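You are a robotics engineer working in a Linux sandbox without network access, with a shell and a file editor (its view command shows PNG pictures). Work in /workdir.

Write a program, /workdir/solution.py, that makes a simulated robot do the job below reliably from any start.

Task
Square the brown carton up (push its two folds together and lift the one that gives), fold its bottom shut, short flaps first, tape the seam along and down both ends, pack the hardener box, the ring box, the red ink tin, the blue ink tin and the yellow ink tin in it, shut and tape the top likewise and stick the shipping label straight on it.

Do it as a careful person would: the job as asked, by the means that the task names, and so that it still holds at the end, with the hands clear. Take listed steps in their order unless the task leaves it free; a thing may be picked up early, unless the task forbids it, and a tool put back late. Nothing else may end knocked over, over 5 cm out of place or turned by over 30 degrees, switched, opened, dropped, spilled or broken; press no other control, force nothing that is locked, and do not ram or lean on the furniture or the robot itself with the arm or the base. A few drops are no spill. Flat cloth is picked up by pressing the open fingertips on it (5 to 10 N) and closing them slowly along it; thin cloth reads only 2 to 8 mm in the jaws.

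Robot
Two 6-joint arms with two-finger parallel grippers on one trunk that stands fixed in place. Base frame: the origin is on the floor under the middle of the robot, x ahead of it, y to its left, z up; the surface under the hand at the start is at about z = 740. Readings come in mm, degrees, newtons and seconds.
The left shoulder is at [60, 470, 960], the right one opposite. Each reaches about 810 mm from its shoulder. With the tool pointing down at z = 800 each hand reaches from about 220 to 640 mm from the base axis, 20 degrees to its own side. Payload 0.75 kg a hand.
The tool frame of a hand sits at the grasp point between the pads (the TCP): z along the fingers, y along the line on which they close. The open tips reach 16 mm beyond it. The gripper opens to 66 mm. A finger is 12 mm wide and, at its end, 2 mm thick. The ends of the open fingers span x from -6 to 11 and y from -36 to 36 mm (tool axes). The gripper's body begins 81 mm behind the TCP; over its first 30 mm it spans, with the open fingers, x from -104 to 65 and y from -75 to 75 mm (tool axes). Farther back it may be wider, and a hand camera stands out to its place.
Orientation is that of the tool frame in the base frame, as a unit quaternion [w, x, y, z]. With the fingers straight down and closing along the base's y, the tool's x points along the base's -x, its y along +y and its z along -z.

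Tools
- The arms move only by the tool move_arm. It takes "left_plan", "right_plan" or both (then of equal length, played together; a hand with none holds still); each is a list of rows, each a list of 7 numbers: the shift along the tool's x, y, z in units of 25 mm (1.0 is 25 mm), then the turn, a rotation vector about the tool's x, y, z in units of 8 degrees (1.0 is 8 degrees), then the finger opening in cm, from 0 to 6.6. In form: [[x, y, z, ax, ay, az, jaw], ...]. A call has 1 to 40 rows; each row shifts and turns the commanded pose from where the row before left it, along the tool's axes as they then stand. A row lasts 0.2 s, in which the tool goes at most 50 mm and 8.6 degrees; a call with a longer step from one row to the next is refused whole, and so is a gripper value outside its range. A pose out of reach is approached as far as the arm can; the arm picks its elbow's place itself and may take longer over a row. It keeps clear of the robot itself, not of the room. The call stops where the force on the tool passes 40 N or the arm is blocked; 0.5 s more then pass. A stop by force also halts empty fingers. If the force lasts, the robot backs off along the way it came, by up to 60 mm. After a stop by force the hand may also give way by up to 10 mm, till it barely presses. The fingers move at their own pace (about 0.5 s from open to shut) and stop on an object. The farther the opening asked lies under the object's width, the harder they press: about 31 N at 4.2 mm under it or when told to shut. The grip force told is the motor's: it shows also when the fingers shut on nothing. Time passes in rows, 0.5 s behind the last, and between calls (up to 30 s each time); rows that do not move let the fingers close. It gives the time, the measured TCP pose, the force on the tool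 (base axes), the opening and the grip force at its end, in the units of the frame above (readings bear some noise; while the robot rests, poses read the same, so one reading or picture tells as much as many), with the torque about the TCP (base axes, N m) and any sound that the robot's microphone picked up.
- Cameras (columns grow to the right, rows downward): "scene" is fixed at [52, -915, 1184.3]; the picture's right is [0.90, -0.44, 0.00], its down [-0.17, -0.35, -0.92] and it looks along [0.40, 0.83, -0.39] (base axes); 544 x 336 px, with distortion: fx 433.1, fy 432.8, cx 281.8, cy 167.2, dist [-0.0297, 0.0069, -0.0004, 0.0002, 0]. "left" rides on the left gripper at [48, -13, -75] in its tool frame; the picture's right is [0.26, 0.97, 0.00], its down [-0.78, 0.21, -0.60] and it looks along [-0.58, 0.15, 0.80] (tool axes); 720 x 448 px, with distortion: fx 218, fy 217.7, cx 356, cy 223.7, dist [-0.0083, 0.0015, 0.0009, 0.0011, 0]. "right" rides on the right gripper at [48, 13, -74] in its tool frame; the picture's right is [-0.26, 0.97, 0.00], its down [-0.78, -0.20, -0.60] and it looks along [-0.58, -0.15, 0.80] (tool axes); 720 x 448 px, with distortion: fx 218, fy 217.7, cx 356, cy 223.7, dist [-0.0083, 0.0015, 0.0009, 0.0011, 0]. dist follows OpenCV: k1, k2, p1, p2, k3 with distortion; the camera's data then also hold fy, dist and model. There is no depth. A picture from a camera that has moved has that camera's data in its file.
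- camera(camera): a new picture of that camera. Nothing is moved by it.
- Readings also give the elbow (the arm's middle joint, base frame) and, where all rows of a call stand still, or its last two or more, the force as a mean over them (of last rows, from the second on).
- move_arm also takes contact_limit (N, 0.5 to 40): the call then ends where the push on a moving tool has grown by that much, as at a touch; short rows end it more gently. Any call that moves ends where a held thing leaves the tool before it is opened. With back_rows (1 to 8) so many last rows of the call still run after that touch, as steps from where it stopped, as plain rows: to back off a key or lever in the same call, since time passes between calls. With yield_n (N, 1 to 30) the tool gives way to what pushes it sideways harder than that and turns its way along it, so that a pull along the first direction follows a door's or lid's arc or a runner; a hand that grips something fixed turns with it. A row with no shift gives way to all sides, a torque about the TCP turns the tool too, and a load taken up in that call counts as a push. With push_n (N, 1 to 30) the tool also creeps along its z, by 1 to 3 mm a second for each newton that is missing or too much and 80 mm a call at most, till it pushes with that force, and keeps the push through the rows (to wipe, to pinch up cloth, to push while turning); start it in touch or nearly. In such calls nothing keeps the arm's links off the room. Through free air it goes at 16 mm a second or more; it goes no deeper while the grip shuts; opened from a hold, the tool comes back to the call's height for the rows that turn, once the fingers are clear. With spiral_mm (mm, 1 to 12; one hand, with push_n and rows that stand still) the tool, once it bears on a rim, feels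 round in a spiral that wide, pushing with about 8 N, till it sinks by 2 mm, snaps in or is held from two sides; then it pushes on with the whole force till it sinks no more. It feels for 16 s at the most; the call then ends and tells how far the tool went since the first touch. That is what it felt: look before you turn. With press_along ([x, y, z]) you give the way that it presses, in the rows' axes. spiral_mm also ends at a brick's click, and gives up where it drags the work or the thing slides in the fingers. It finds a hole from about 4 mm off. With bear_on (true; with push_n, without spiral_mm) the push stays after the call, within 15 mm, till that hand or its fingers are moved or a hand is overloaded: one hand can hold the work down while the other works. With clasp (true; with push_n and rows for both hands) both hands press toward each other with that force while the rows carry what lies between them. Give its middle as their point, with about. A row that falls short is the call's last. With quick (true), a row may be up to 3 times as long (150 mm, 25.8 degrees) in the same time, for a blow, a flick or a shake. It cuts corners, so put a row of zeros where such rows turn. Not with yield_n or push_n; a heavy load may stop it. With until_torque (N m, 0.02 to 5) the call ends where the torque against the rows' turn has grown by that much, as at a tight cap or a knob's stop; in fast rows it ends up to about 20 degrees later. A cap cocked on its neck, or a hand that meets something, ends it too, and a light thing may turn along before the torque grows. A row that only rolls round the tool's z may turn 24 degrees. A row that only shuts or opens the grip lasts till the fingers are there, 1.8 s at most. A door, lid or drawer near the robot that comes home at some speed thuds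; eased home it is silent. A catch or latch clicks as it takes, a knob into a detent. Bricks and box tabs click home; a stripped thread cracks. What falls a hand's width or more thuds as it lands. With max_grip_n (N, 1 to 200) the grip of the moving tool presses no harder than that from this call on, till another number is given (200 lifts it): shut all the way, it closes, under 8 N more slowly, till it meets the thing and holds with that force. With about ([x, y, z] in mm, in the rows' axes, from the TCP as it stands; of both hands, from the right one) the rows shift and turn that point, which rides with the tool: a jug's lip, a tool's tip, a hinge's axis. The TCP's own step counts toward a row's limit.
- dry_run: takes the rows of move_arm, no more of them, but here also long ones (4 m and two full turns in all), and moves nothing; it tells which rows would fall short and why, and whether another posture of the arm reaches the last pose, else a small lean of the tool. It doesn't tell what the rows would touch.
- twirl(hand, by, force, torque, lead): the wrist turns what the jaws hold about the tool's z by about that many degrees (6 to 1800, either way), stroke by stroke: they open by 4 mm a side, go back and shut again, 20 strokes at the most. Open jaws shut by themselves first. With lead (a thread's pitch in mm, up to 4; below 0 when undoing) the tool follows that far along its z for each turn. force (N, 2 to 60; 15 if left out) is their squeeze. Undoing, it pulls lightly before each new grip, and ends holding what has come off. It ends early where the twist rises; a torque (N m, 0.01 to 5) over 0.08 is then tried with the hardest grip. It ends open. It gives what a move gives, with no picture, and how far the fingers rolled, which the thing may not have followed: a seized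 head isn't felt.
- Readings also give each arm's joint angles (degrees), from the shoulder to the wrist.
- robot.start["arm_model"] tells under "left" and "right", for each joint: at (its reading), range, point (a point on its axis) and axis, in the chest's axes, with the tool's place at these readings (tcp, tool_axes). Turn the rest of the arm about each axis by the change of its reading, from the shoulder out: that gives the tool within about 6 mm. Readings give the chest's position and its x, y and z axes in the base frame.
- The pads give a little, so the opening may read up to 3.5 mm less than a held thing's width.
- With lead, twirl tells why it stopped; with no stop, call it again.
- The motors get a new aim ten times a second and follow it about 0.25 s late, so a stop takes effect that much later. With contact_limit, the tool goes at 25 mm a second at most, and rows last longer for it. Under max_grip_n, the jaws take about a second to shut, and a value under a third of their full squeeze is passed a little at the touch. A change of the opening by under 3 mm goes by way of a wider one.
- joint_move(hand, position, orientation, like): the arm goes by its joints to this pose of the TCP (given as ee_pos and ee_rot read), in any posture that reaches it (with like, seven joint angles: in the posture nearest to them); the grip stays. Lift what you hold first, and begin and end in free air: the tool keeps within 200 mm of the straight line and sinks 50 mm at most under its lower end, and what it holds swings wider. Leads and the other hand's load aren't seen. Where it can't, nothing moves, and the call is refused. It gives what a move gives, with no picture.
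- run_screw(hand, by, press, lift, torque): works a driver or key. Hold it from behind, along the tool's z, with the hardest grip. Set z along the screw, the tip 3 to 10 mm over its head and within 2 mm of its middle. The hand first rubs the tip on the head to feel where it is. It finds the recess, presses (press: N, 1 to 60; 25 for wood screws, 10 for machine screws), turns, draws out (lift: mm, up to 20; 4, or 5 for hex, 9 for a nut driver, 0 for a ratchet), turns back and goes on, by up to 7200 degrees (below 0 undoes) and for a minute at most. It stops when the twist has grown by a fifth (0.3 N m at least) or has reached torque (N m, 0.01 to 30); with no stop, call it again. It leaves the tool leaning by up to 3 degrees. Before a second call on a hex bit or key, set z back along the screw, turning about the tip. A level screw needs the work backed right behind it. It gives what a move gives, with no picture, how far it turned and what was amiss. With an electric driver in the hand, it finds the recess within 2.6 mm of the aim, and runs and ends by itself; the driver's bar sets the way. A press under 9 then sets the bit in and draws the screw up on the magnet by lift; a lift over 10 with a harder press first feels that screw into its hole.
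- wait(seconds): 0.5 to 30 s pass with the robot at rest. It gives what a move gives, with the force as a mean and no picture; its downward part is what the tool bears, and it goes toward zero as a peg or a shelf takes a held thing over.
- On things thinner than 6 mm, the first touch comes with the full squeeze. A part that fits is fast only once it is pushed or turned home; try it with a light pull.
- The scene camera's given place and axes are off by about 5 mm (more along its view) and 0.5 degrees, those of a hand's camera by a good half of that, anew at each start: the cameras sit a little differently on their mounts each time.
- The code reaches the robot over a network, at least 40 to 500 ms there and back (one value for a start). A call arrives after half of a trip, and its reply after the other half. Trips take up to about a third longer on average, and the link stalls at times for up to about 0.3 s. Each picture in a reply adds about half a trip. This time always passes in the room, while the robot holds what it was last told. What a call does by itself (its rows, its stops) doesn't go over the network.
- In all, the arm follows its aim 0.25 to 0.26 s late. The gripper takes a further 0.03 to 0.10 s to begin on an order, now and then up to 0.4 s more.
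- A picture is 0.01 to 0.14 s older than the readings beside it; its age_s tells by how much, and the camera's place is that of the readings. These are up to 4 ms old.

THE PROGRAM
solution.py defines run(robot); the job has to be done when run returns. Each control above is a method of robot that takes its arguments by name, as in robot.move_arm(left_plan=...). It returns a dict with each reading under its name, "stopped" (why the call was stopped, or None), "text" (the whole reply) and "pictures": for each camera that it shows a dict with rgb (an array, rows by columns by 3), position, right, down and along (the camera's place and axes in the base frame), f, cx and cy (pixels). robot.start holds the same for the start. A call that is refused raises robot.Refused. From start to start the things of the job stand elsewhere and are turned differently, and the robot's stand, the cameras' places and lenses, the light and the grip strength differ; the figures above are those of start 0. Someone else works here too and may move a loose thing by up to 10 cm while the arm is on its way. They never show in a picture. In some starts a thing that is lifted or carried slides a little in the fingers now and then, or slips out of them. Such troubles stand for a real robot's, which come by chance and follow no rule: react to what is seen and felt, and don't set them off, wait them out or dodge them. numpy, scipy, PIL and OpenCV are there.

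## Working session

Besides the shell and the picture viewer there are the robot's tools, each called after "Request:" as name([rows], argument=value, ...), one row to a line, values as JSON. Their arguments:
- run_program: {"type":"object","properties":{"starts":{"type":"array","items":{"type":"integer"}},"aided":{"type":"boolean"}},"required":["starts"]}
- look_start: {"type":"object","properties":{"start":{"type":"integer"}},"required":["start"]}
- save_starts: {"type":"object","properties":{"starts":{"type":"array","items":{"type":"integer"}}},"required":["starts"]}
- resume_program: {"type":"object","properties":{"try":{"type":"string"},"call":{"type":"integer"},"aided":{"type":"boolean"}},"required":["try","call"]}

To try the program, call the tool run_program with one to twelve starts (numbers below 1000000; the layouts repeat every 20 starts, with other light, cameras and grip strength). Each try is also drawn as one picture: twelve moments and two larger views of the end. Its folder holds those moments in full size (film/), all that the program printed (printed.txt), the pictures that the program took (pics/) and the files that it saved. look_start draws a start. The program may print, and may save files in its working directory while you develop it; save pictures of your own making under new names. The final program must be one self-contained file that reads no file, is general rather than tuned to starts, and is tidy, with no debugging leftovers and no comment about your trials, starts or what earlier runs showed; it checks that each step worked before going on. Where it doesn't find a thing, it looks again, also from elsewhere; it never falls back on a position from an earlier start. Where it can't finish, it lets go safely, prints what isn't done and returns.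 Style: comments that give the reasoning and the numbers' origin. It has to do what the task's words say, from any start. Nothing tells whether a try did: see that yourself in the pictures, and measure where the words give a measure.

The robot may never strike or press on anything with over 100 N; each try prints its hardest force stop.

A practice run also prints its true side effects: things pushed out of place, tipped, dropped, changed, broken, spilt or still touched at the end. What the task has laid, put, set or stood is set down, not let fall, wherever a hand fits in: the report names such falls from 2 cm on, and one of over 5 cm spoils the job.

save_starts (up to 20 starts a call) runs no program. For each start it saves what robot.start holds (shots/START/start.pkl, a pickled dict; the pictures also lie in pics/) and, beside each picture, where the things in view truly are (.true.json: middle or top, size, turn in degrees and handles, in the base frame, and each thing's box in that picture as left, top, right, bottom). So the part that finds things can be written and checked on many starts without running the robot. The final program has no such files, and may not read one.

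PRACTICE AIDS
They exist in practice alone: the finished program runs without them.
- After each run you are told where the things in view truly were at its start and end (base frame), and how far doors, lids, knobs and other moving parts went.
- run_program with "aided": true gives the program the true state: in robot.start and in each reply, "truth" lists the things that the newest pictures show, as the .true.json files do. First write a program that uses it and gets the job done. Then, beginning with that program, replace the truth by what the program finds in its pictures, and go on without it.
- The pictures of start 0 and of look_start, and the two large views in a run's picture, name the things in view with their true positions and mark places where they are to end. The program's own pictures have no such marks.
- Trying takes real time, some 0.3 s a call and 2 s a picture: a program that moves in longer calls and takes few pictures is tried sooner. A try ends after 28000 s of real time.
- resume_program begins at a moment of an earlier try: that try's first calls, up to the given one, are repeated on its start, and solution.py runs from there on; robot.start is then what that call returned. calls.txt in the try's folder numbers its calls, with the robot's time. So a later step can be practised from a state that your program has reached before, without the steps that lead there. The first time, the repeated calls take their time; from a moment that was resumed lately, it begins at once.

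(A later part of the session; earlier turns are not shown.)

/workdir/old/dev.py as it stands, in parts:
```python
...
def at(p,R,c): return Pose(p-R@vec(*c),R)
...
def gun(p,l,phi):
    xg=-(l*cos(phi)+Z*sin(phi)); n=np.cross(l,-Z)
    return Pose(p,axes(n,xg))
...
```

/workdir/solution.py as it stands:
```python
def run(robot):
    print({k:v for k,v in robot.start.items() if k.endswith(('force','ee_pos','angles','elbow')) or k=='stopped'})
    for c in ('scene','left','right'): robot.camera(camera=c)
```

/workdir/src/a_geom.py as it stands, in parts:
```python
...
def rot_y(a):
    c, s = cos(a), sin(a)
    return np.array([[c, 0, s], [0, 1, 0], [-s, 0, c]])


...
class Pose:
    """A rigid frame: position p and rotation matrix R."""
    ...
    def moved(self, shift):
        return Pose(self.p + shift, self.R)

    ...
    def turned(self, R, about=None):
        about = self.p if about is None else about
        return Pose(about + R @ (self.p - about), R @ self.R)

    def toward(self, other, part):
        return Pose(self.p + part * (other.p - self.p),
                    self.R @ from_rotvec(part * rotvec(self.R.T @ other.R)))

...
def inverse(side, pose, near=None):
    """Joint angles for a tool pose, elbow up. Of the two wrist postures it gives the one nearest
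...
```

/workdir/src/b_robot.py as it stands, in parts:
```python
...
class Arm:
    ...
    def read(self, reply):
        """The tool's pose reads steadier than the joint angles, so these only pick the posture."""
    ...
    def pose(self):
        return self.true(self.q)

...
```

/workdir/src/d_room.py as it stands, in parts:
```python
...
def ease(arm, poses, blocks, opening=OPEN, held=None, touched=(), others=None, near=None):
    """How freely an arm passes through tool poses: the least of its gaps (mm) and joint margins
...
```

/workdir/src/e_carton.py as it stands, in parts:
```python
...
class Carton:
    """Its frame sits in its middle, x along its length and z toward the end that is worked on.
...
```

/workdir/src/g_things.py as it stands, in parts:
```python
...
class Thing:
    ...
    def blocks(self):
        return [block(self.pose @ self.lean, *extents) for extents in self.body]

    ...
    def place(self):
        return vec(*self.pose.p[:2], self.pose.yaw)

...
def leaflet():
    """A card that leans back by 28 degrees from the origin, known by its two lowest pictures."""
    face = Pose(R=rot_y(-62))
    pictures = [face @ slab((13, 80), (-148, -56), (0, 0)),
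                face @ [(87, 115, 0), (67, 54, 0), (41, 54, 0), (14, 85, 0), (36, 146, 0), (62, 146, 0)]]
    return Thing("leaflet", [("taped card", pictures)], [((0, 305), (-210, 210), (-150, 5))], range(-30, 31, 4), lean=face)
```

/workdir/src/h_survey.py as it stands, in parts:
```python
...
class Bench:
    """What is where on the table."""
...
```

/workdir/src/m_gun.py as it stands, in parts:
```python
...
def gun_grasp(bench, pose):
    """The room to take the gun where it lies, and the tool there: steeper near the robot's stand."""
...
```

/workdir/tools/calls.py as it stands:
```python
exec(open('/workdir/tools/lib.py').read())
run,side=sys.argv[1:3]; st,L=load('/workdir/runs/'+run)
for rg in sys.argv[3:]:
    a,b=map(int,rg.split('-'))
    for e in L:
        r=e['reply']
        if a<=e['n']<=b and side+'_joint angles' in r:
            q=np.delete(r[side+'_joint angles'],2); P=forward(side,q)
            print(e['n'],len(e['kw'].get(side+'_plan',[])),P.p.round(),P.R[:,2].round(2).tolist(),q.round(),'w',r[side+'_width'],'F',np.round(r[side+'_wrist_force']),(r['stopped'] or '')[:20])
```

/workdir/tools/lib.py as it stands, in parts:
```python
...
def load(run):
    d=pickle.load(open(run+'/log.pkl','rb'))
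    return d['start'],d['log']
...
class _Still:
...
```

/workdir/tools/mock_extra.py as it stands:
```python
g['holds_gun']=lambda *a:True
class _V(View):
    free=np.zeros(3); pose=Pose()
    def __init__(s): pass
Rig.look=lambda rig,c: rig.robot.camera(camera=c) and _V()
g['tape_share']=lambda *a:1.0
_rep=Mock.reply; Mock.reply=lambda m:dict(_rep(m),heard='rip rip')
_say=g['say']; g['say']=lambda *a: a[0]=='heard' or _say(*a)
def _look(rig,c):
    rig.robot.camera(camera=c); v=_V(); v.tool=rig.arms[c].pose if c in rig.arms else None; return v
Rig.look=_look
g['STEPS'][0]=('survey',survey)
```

View /workdir/tmp/m.png

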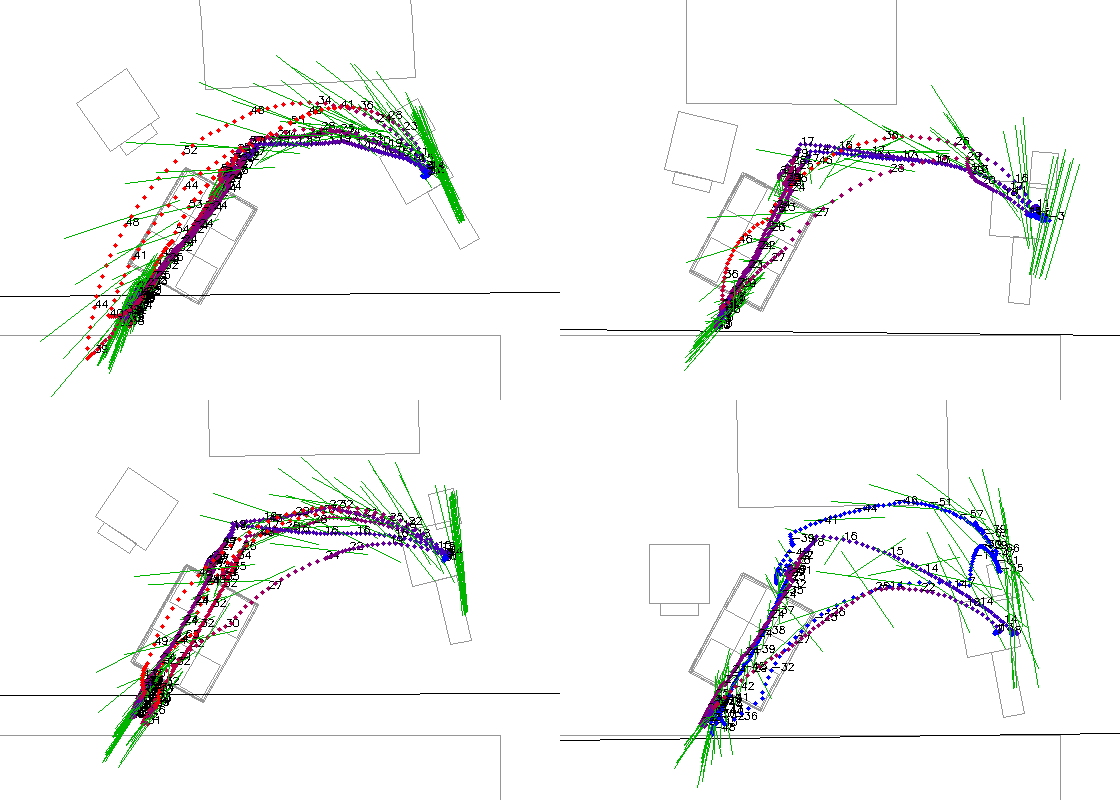

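```bash
cd /workdir && cat tools/mock.py | head -70; cat tools/mockall.sh; python3 tools/calls.py 065_start30 right 183-196 | cut -c1-150
```

```text
#!/usr/bin/env python3
"""mock.py starts... : run solution.py on a purely kinematic robot with blind perception."""
import re,sys,os,pickle,json,glob,time
os.environ['OMP_NUM_THREADS']='1'
os.makedirs('/workdir/tmp/mock',exist_ok=True); os.chdir('/workdir/tmp/mock')
g={'__name__':'sol'}; exec(compile(open('/workdir/solution.py').read(),'/workdir/solution.py','exec'),g); g['MOCK']=True; globals().update({k:v for k,v in g.items() if not k.startswith('__')})
class Mock:
    class Refused(Exception): pass
    def __init__(self,s):
        self.start=pickle.load(open(f'/workdir/shots/{s}/start.pkl','rb')); self.t=0; self.pics=0; self.calls=0
        self.q={k:np.delete(self.start[k+'_joint angles'],2) for k in SIDES}; self.aim={k:Arm(k,self.start).aim for k in SIDES}; self.w={k:66 for k in SIDES}
        if g.get('RESUME'):
            d,dev=thaw(g['RESUME'])
            for k,a in dev['rig'].arms.items(): self.q[k]=a.q; self.aim[k]=a.aim; self.w[k]=a.width
    def reply(self):
        r=dict(self.start,stopped=None,text='',pictures={},time=self.t)
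        for k in SIDES:
            P=forward(k,self.q[k]); r[k+'_ee_pos']=P.p; r[k+'_ee_rot']=np.roll(Rotation.from_matrix(P.R).as_quat(),1)
            r[k+'_joint angles']=list(np.insert(self.q[k],2,0)); r[k+'_width']=self.w[k]; r[k+'_mean force']=[0,0,0]
        return r
    def move_arm(self,**kw):
        for k in SIDES:
            if k+'_plan' in kw: self.q[k]=DEV['rig'].arms[k].goal_q; self.w[k]=kw[k+'_plan'][-1][6]*10
        self.t+=0.8+0.2*len(kw.get('left_plan') or kw['right_plan']); self.calls+=1
        return self.reply()
    def joint_move(self,hand,like,**k): self.q[hand]=np.delete(like,2); self.t+=1; return self.reply()
    def wait(self,seconds): self.t+=seconds; return self.reply()
    def camera(self,camera): self.pics+=1; return dict(self.reply(),pictures={camera:self.start['pictures'][camera]})
def survey(b):
    D=pickle.load(open(f'/workdir/tmp/things{s}.pkl','rb')); b.table=Pose(*D['table']); b.carton.pose=on_table(*pickle.load(open(f'/workdir/tmp/cal{s}.pkl','rb'))['flat'])
    D['hardener box'],D['ring box']=D['h'],D['r']
    for t in (b.gun,b.feeder,b.leaflet,*b.items): t.pose=Pose(*D[t.name])
    travel(b.rig,UNKNOWN,**{k:Pose(v[-1][:3],attitude(*v[-1][3:])) for k,v in SURVEY.items()})
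Bench.survey=survey; g['fit']=lambda parts,start,*a,**k:(np.array(start,float),1.0); g['holds']=lambda *a:True
Rig.look=lambda rig,c: rig.robot.camera(camera=c) and None
exec(open('/workdir/tools/mock_extra.py').read())
quiet='-q' in sys.argv
if quiet:
    def note(what,vals):
        if what!='look' and ' ' in what and isinstance(vals[0],float) and vals[0]<6 and vals[0]!=1: print('    low:',what,'%.1f'%vals[0])
    g['note']=note; g['say']=lambda *a:'line ' in str(a[0]) and print('    ERR',' '.join(re.findall(r'in (\w+)\n',a[0])),a[0].strip().split('\n')[-1],*a[1:])
for s in [int(a) for a in sys.argv[1:] if a!='-q'] or [4]:
    m=Mock(s); t=time.time(); g['run'](m); print(s,'mock: robot time %.0f s, %d calls, %d pics, cpu %.1f s'%(m.t,m.calls,m.pics,time.time()-t),flush=True)
#!/bin/bash
cd /workdir; (python3 tools/mock.py -q 0 1 2 3 4 5 6 7 8 9 > tmp/a.txt & python3 tools/mock.py -q 10 11 12 13 14 15 16 17 18 19 > tmp/b.txt; wait)
cat tmp/a.txt tmp/b.txt | grep -v '^  File\|^    [~a-km-z^]\|^$\|^ *[~^]' | sed 's/mock: robot time//; s/^    low: //' | awk '{printf "%s%s", $0, (/cpu/ ? "\n" : "; ")}'
183 14 [ 297. -592.  847.] [0.58, 0.15, -0.8] [-51.  -4. 153.  69.  36.  56.] w 49.9 F [ 1. -1.  2.] 
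186 5 [ 296. -592.  819.] [0.58, 0.15, -0.8] [-52.   4. 154.  82.  34.  40.] w 49.9 F [ 1. -1.  1.] 
187 5 [ 296. -591.  818.] [0.58, 0.15, -0.8] [-52.   4. 154.  82.  34.  40.] w 49.9 F [ 1. -0.  3.] 
188 1 [ 295. -592.  817.] [0.58, 0.15, -0.8] [-52.   4. 154.  82.  33.  41.] w 0.0 F [-1.  4.  0.] 
189 1 [ 295. -591.  816.] [0.58, 0.15, -0.8] [-52.   4. 154.  82.  34.  41.] w 65.9 F [-1.  2.  2.] 
190 2 [ 292. -603.  877.] [0.58, 0.11, -0.81] [-53. -12. 151.  58.  38.  70.] w 65.9 F [-1.  0. -2.] 
191 1 [ 291. -601.  847.] [0.57, 0.12, -0.81] [-53.  -5. 153.  67.  35.  57.] w 49.9 F [ 1. -0.  1.] 
194 5 [ 293. -599.  812.] [0.57, 0.13, -0.81] [-52.   5. 154.  83.  32.  39.] w 49.9 F [ 1. -0.  3.] 
195 5 [ 292. -598.  811.] [0.57, 0.13, -0.81] [-52.   5. 154.  83.  32.  39.] w 49.9 F [ 1. -2.  1.] 
196 1 [ 292. -598.  811.] [0.57, 0.13, -0.81] [-52.   5. 154.  84.  32.  38.] w 0.0 F [-1.  1.  2.] 
```

```bash
cd /workdir && python3 tools/calls.py 065_start30 right 197-260 | cut -c1-130 | awk 'NR%2' | head -24; cat tools/mock_extra.py; cat > tmp/gg.py <<'E'
exec(open('/workdir/tools/lib.py').read())
note=lambda *a:None
def bench_of(s):
    rig=Rig(_Still(pickle.load(open(f'/workdir/shots/{s}/start.pkl','rb')))); b=Bench(rig)
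    D=pickle.load(open(f'/workdir/tmp/things{s}.pkl','rb')); b.table=Pose(*D['table']); D['hardener box'],D['ring box']=D['h'],D['r']
    for t in (b.gun,b.feeder,b.leaflet): t.pose=Pose(*D[t.name])
    b.carton=Carton(Pose()).at(365,-85,-26); return b
if __name__=='__main__':
  for s in range(20):
    b=bench_of(s); pose=b.gun.pose; out=[]; above=(pose@GUN_TAKEN).moved(90*Z)
    for st in range(0,40,6):
        grasp=pose@GUN_TAKEN.turned(rot_y(st),GUN_TAKEN@(6*Z)); out.append(ease(b.rig.right,[above,above.toward(grasp,.5),grasp],b.blocks(b.gun),50,near=inverse('right',above))[0])
    print(s,(pose@GUN_TAKEN).p[:2].round(),round(pose.yaw),np.round(out),inverse('right',gun_grasp(b,pose)[1]).round(),'table',b.table.p[0].round(),'leaflet',b.leaflet.place.round())
E
python3 tmp/gg.py
```

```text
197 1 [ 292. -597.  810.] [0.57, 0.13, -0.81] [-52.   5. 154.  83.  32.  38.] w 65.9 F [-2.  1.  2.] 
199 1 [ 292. -597.  846.] [0.57, 0.13, -0.81] [-52.  -4. 153.  69.  35.  55.] w 49.9 F [ 1. -0.  2.] 
203 5 [ 292. -595.  811.] [0.57, 0.14, -0.81] [-52.   5. 154.  84.  33.  37.] w 49.9 F [ 2. -0.  2.] 
205 1 [ 291. -595.  809.] [0.57, 0.14, -0.81] [-52.   6. 154.  83.  33.  37.] w 65.9 F [-2.  3.  1.] 
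207 1 [ 291. -601.  846.] [0.57, 0.12, -0.81] [-53.  -4. 153.  68.  35.  56.] w 49.9 F [ 1. -0.  2.] 
211 4 [ 291. -599.  803.] [0.57, 0.13, -0.81] [-53.   8. 154.  87.  32.  33.] w 49.9 F [-0. -1.  1.] 
213 1 [ 291. -597.  801.] [0.57, 0.14, -0.81] [-53.   8. 154.  87.  32.  33.] w 65.6 F [-2.  1. -0.] 
215 1 [ 293. -598.  845.] [0.57, 0.13, -0.81] [-52.  -4. 153.  69.  35.  56.] w 49.6 F [-1. -1.  1.] 
219 5 [ 293. -596.  809.] [0.57, 0.14, -0.81] [-52.   6. 154.  84.  32.  36.] w 49.6 F [ 2. -1.  2.] 
221 1 [ 292. -596.  806.] [0.57, 0.14, -0.81] [-52.   7. 154.  85.  33.  36.] w 65.9 F [-2.  2.  2.] 
223 0 [ 292. -602.  877.] [0.58, 0.12, -0.81] [-53. -12. 151.  58.  39.  69.] w 65.9 F [-0.  1. -3.] 
225 1 [ 291. -599.  844.] [0.57, 0.13, -0.81] [-53.  -4. 153.  69.  35.  55.] w 49.9 F [ 0. -2.  2.] 
229 5 [ 292. -596.  812.] [0.57, 0.14, -0.81] [-53.   5. 154.  83.  33.  38.] w 49.9 F [ 0. -1.  2.] 
231 1 [ 293. -596.  810.] [0.57, 0.14, -0.81] [-53.   6. 154.  84.  33.  37.] w 65.6 F [-0.  1.  1.] 
233 1 [ 292. -598.  847.] [0.57, 0.13, -0.81] [-53.  -4. 153.  68.  35.  56.] w 49.6 F [ 0. -1.  2.] 
237 5 [ 293. -595.  813.] [0.57, 0.14, -0.81] [-52.   5. 154.  83.  33.  38.] w 49.6 F [0. 0. 0.] 
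239 1 [ 292. -595.  810.] [0.57, 0.15, -0.81] [-52.   6. 154.  83.  33.  37.] w 65.8 F [-0.  2.  0.] 
241 1 [ 293. -597.  844.] [0.57, 0.13, -0.81] [-52.  -4. 153.  69.  35.  54.] w 49.8 F [1. 0. 1.] 
245 5 [ 292. -595.  812.] [0.57, 0.13, -0.81] [-52.   5. 154.  83.  33.  38.] w 49.8 F [0. 0. 2.] 
247 1 [ 291. -595.  810.] [0.57, 0.14, -0.81] [-53.   6. 154.  83.  33.  37.] w 65.6 F [-2.  2.  1.] 
249 1 [ 292. -600.  845.] [0.57, 0.13, -0.81] [-53.  -4. 153.  69.  35.  55.] w 49.6 F [-0. -1.  2.] 
253 4 [ 292. -597.  805.] [0.58, 0.14, -0.8] [-53.   7. 154.  86.  33.  34.] w 49.6 F [ 0. -1.  2.] 
255 1 [ 292. -597.  804.] [0.58, 0.14, -0.81] [-53.   8. 154.  86.  33.  33.] w 65.8 F [-1.  1.  1.] 
257 1 [ 292. -598.  847.] [0.57, 0.13, -0.81] [-53.  -4. 153.  68.  35.  56.] w 49.8 F [-0. -0.  1.] 
g['holds_gun']=lambda *a:True
class _V(View):
    free=np.zeros(3); pose=Pose()
    def __init__(s): pass
Rig.look=lambda rig,c: rig.robot.camera(camera=c) and _V()
g['tape_share']=lambda *a:1.0
_rep=Mock.reply; Mock.reply=lambda m:dict(_rep(m),heard='rip rip')
_say=g['say']; g['say']=lambda *a: a[0]=='heard' or _say(*a)
def _look(rig,c):
    rig.robot.camera(camera=c); v=_V(); v.tool=rig.arms[c].pose if c in rig.arms else None; return v
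Rig.look=_look
g['STEPS'][0]=('survey',survey)
0 [ 423. -640.] 26 [33. 32. 29. 29. 31. 34. 35.] [-42.  31. 123.  76.  36.  45.] table 247.0 leaflet [ 666. -295.   -3.]
1 [ 429. -490.] 14 [15. 15. 10. 11. 13. 14.  9.] [-11.  24. 141. 142.  25.  15.] table 259.0 leaflet [ 697. -255.    7.]
2 [ 379. -494.] 14 [18. 18. 12.  9. 12. 13. 11.] [-15.  22. 151. 144.  31.   7.] table 194.0 leaflet [ 661. -285.    9.]
3 [ 499. -575.] 14 [22. 18. 19. 22. 24. 24. 19.] [-23.  31. 121. 101.  22.  48.] table 248.0 leaflet [ 612. -195.   -5.]
4 [ 351. -552.] 11 [10. 14. 16. 11. 14. 16. 18.] [-28.  19. 150. 124.  24.  19.] table 202.0 leaflet [ 685. -221.    0.]
5 [ 433. -606.] 29 [33. 31. 28. 28. 30. 33. 34.] [-36.  30. 124.  79.  35.  43.] table 248.0 leaflet [ 678. -324.    3.]
6 [ 386. -593.] 11 [27. 22. 17. 16. 20. 21. 23.] [-36.  24. 141. 115.  30.  22.] table 198.0 leaflet [ 673. -156.   -3.]
7 [ 323. -636.] -3 [-18. -14.  -8.   1.  15.  18.  19.] [-37.  17. 138.  31.  15. 118.] table 183.0 leaflet [ 639. -162.    0.]
8 [ 439. -616.] 13 [27. 22. 20. 22. 24. 26. 26.] [-34.  28. 129. 101.  27.  38.] table 250.0 leaflet [ 732. -335.    1.]
9 [ 340. -541.] 25 [ 9. 13. 19. 16. 16. 20. 23.] [-32.  19. 149. 103.  27.  23.] table 178.0 leaflet [551. -88.  -5.]
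10 [ 300. -599.] 11 [-41. -36. -25. -15.   1.  17.  21.] [-32.  14. 142.  17.  19. 121.] table 171.0 leaflet [ 631. -266.   -0.]
11 [ 470. -577.] 12 [21. 17. 16. 20. 21. 23. 18.] [-24.  29. 127. 111.  23.  38.] table 251.0 leaflet [ 740. -342.    1.]
12 [ 448. -551.] 11 [20. 16. 13. 16. 18. 20. 15.] [-22.  26. 134. 124.  24.  27.] table 299.0 leaflet [ 781. -220.    0.]
13 [ 342. -575.] 1 [ 1.  5. 12.  9. 12. 14. 14.] [-29.  16. 148. 119.  14.  33.] table 198.0 leaflet [ 621. -350.   10.]
14 [ 406. -548.] 11 [21. 19. 13. 13. 16. 18. 16.] [-24.  24. 142. 130.  28.  18.] table 249.0 leaflet [ 738. -216.    1.]
15 [ 336. -565.] 11 [-5. -0.  6. 13. 14. 18. 19.] [-27.  15. 145.  74.  13.  69.] table 203.0 leaflet [ 678. -129.   -3.]
16 [ 299. -600.] 11 [-42. -37. -25. -16.   0.  16.  21.] [-32.  14. 142.  17.  19. 121.] table 173.0 leaflet [ 630. -267.    0.]
17 [ 493. -551.] 23 [26. 22. 22. 25. 27. 29. 26.] [-22.  31. 121.  93.  26.  48.] table 247.0 leaflet [ 730. -291.   -1.]
18 [ 344. -588.] 34 [23. 27. 28. 25. 24. 25. 29.] [-46.  25. 140.  80.  38.  26.] table 157.0 leaflet [ 608. -242.    0.]
19 [ 360. -518.] 20 [22. 24. 17. 13. 15. 18. 19.] [-26.  22. 151. 126.  33.  10.] table 201.0 leaflet [ 677. -191.   -0.]
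```

```bash
cd /workdir && python3 tools/calls.py 069_start10 right 27-38 228-256 | cut -c1-150; awk '/^\[2[2-9][0-9] /' runs/069_start10/dev.txt | grep -v '\. look' | cut -c1-200 | head -30; grep 'gun in hand' runs/06[3-5]*/dev.txt | awk '{print $0}' | sed 's/.*gun in hand//' | awk 'NR%5==1' | cut -c1-60 | head -20
```

```text
27 22 [ 296. -592.  847.] [0.59, 0.15, -0.8] [-52.  -4. 153.  70.  36.  55.] w 49.9 F [ 2. -2. -2.] 
30 5 [ 303. -598.  794.] [0.13, 0.03, -0.99] [-32.   8. 141.  13.  26. 125.] w 49.9 F [-4.  2.  0.] 
31 2 [ 304. -602.  797.] [0.14, 0.01, -0.99] [-32.   7. 141.  11.  26. 126.] w 49.9 F [ 0. -0. -3.] 
32 2 [ 303. -603.  797.] [0.13, 0.01, -0.99] [-32.   7. 141.  10.  26. 126.] w 49.9 F [-2.  2.  1.] 
33 3 [ 300. -599.  760.] [0.12, 0.02, -0.99] [-32.  15. 142.  16.  18. 120.] w 49.9 F [1. 1. 1.] 
34 2 [ 303. -602.  761.] [0.13, 0.02, -0.99] [-32.  15. 141.  16.  18. 121.] w 49.9 F [-2.  2. -1.] 
35 2 [ 304. -603.  763.] [0.13, 0.01, -0.99] [-32.  15. 141.  14.  18. 122.] w 49.9 F [ 2. -1. -2.] 
36 1 [ 304. -604.  763.] [0.13, 0.01, -0.99] [-32.  15. 141.  14.  18. 122.] w 21.8 F [1. 0. 0.] 
37 10 [ 292. -594.  835.] [0.56, 0.15, -0.81] [-52.  -1. 153.  71.  35.  52.] w 21.8 F [ 2. -2. -5.] 
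38 2 [ 290. -599.  874.] [0.56, 0.13, -0.82] [-53. -11. 151.  56.  39.  71.] w 21.8 F [-0.  1. -8.] 
229 6 [ 281. -512. 1035.] [0.5, -0.1, -0.86] [-10. -47. 137.  -0.  59.  -2.] w 66.0 F [-1. -2. -2.] 
231 28 [ 346. -555.  852.] [0.6, 0.05, -0.8] [-30.  -6. 153.  88.  20.  61.] w 49.9 F [ 1. -0.  0.] 
234 5 [ 349. -559.  798.] [0.43, 0.03, -0.9] [-25.   7. 148.  80.  12.  72.] w 49.9 F [-3.  1.  1.] 
235 2 [ 345. -556.  796.] [0.43, 0.04, -0.9] [-25.   7. 148.  81.  12.  69.] w 49.9 F [1. 0. 0.] 
236 2 [ 343. -557.  795.] [0.42, 0.04, -0.91] [-25.   7. 149.  81.  12.  69.] w 49.9 F [1. 0. 1.] 
237 3 [ 342. -554.  760.] [0.42, 0.05, -0.91] [-26.  16. 149. 117.  15.  32.] w 49.9 F [-1.  2.  2.] 
238 2 [ 343. -556.  760.] [0.43, 0.04, -0.9] [-26.  17. 149. 119.  15.  31.] w 49.9 F [-2.  1.  2.] 
239 2 [ 344. -558.  760.] [0.42, 0.04, -0.9] [-26.  17. 148. 116.  15.  32.] w 49.9 F [-0.  1. -0.] 
240 1 [ 344. -558.  760.] [0.42, 0.04, -0.9] [-26.  17. 148. 116.  15.  32.] w 21.8 F [-1.  1.  0.] 
241 8 [ 340. -559.  841.] [0.59, 0.04, -0.81] [-31.  -3. 154.  94.  20.  53.] w 21.4 F [ 3. -1. -5.] 
242 2 [ 339. -563.  878.] [0.58, 0.03, -0.81] [-31. -13. 151.  61.  22.  88.] w 21.8 F [-0.  2. -6.] 
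244 1 [ 332. -563.  874.] [0.58, 0.04, -0.81] [-33. -13. 152.  64.  23.  83.] w 21.8 F [ 1. -0. -2.] 
245 2 [ 331. -562.  871.] [0.58, 0.06, -0.81] [-34. -12. 153.  66.  24.  80.] w 21.8 F [-2.  2. -3.] 
246 2 [ 335. -561.  874.] [0.59, 0.07, -0.81] [-34. -12. 152.  67.  25.  79.] w 21.8 F [-2.  2. -4.] 
247 7 [ 340. -560.  824.] [0.62, 0.06, -0.78] [-33.   2. 155. 110.  25.  33.] w 21.8 F [-1. -1.  1.] 
248 10 [ 346. -566.  776.] [0.26, 0.02, -0.97] [-23.  13. 141.  30.  14. 121.] w 21.8 F [ 1. -0. -1.] stopped in row 10 (r
249 1 [ 343. -573.  777.] [0.25, 0.03, -0.97] [-25.  13. 141.  29.  16. 118.] w 49.6 F [-2.  2.  1.] 
250 7 [ 336. -567.  854.] [0.61, 0.08, -0.79] [-36.  -6. 153.  83.  25.  58.] w 49.6 F [ 4. -2. -1.] 
[230 578s]  . find 0.81 P[ 549. -573.  740.]z[0.0, 0.0, 1.0]y5
[233 586s]  . tape gun 0.79 [ 0.9 -1.6  0. ]
[243 599s]  . gun in hand 0.83 [-205.4   32.9   35.5] 60.42 [ 97.7  34.3 180.4] [0. 0. 0.]
[248 608s] stopped: stopped in row 10 (right hand): the force on the tool passed its limit at 40 N (the readings are from after the stop); the commanded pose is now the measured one
[248 608s] gun down: L err[0. 0. 0.] F[ 1.  1. -1.] w66 R err[0. 0. 0.] F[ 1. -0. -1.] w22 | C[ 325. -247.  746.] y-90.6 W 2?/2? B 0? 0? 0? 0? T 0? 0? 0? 0?
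[252 612s]  . tape gun 0.79 [ 6.9 -5.9  0. ]
[252 612s] GUN end true [406.0, -546.0, 769.0] 5.00 0 age 0 | err [-0.5 -2.   0. ] 6 0
 0.98 [-203.9   33.5   18.2] 50.17 [140.7  32.3 148.4] [0. 0
 0.98 [-203.1   33.5   19. ] 50.55 [138.5  32.4 149.2] [-2.2
 0.92 [-206.9   33.5   19.6] 58.31 [118.5  33.5 170. ] [0. 0
 0.97 [-205.    33.3   20.1] 53.75 [130.1  33.7 158.8] [ 3.2
 0.97 [-204.2   33.4   21.5] 54.20 [127.2  33.2 160.1] [ 2. 
 0.88 [-205.3   33.4   19.9] 58.47 [116.8  34.2 169.1] [ 0.9
 0.97 [-204.8   33.4   20.1] 53.51 [130.8  33.8 157.9] [ 1. 
 0.91 [-206.3   33.2   19.7] 57.56 [119.8  33.8 168.2] [ 1.6
 0.95 [-206.    33.5   20.2] 55.40 [126.1  33.8 163.2] [ 1.7
 0.91 [-206.2   33.5   20.6] 56.36 [123.2  33.6 165.7] [ 0.6
 0.90 [-206.    33.2   20.4] 57.65 [118.9  33.3 168.5] [ 0.9
 0.92 [-207.9   33.2   18.1] 54.46 [131.5  32.5 161.6] [0. 0
 0.90 [-206.3   33.    19.7] 53.36 [132.3  33.3 158.7] [-1.4
 0.90 [-207.3   33.1   18.8] 54.17 [131.3  32.9 160.9] [-3.3
 0.89 [-204.4   33.1   20.5] 55.88 [123.4  33.  163.2] [-3. 
 0.82 [-204.6   33.7   18.8] 51.71 [136.4  33.5 153.1] [0. 0
 0.84 [-203.    33.7   20.4] 51.46 [134.8  33.7 152.1] [-1.5
 0.85 [-203.7   33.7   18.5] 50.89 [138.2  33.5 150.3] [-1. 
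 0.86 [-205.9   33.7   19.2] 52.52 [135.1  32.5 156.1] [-0. 
 0.97 [-203.    33.5   19.6] 51.10 [136.6  33.3 150.7] [0. 0
```

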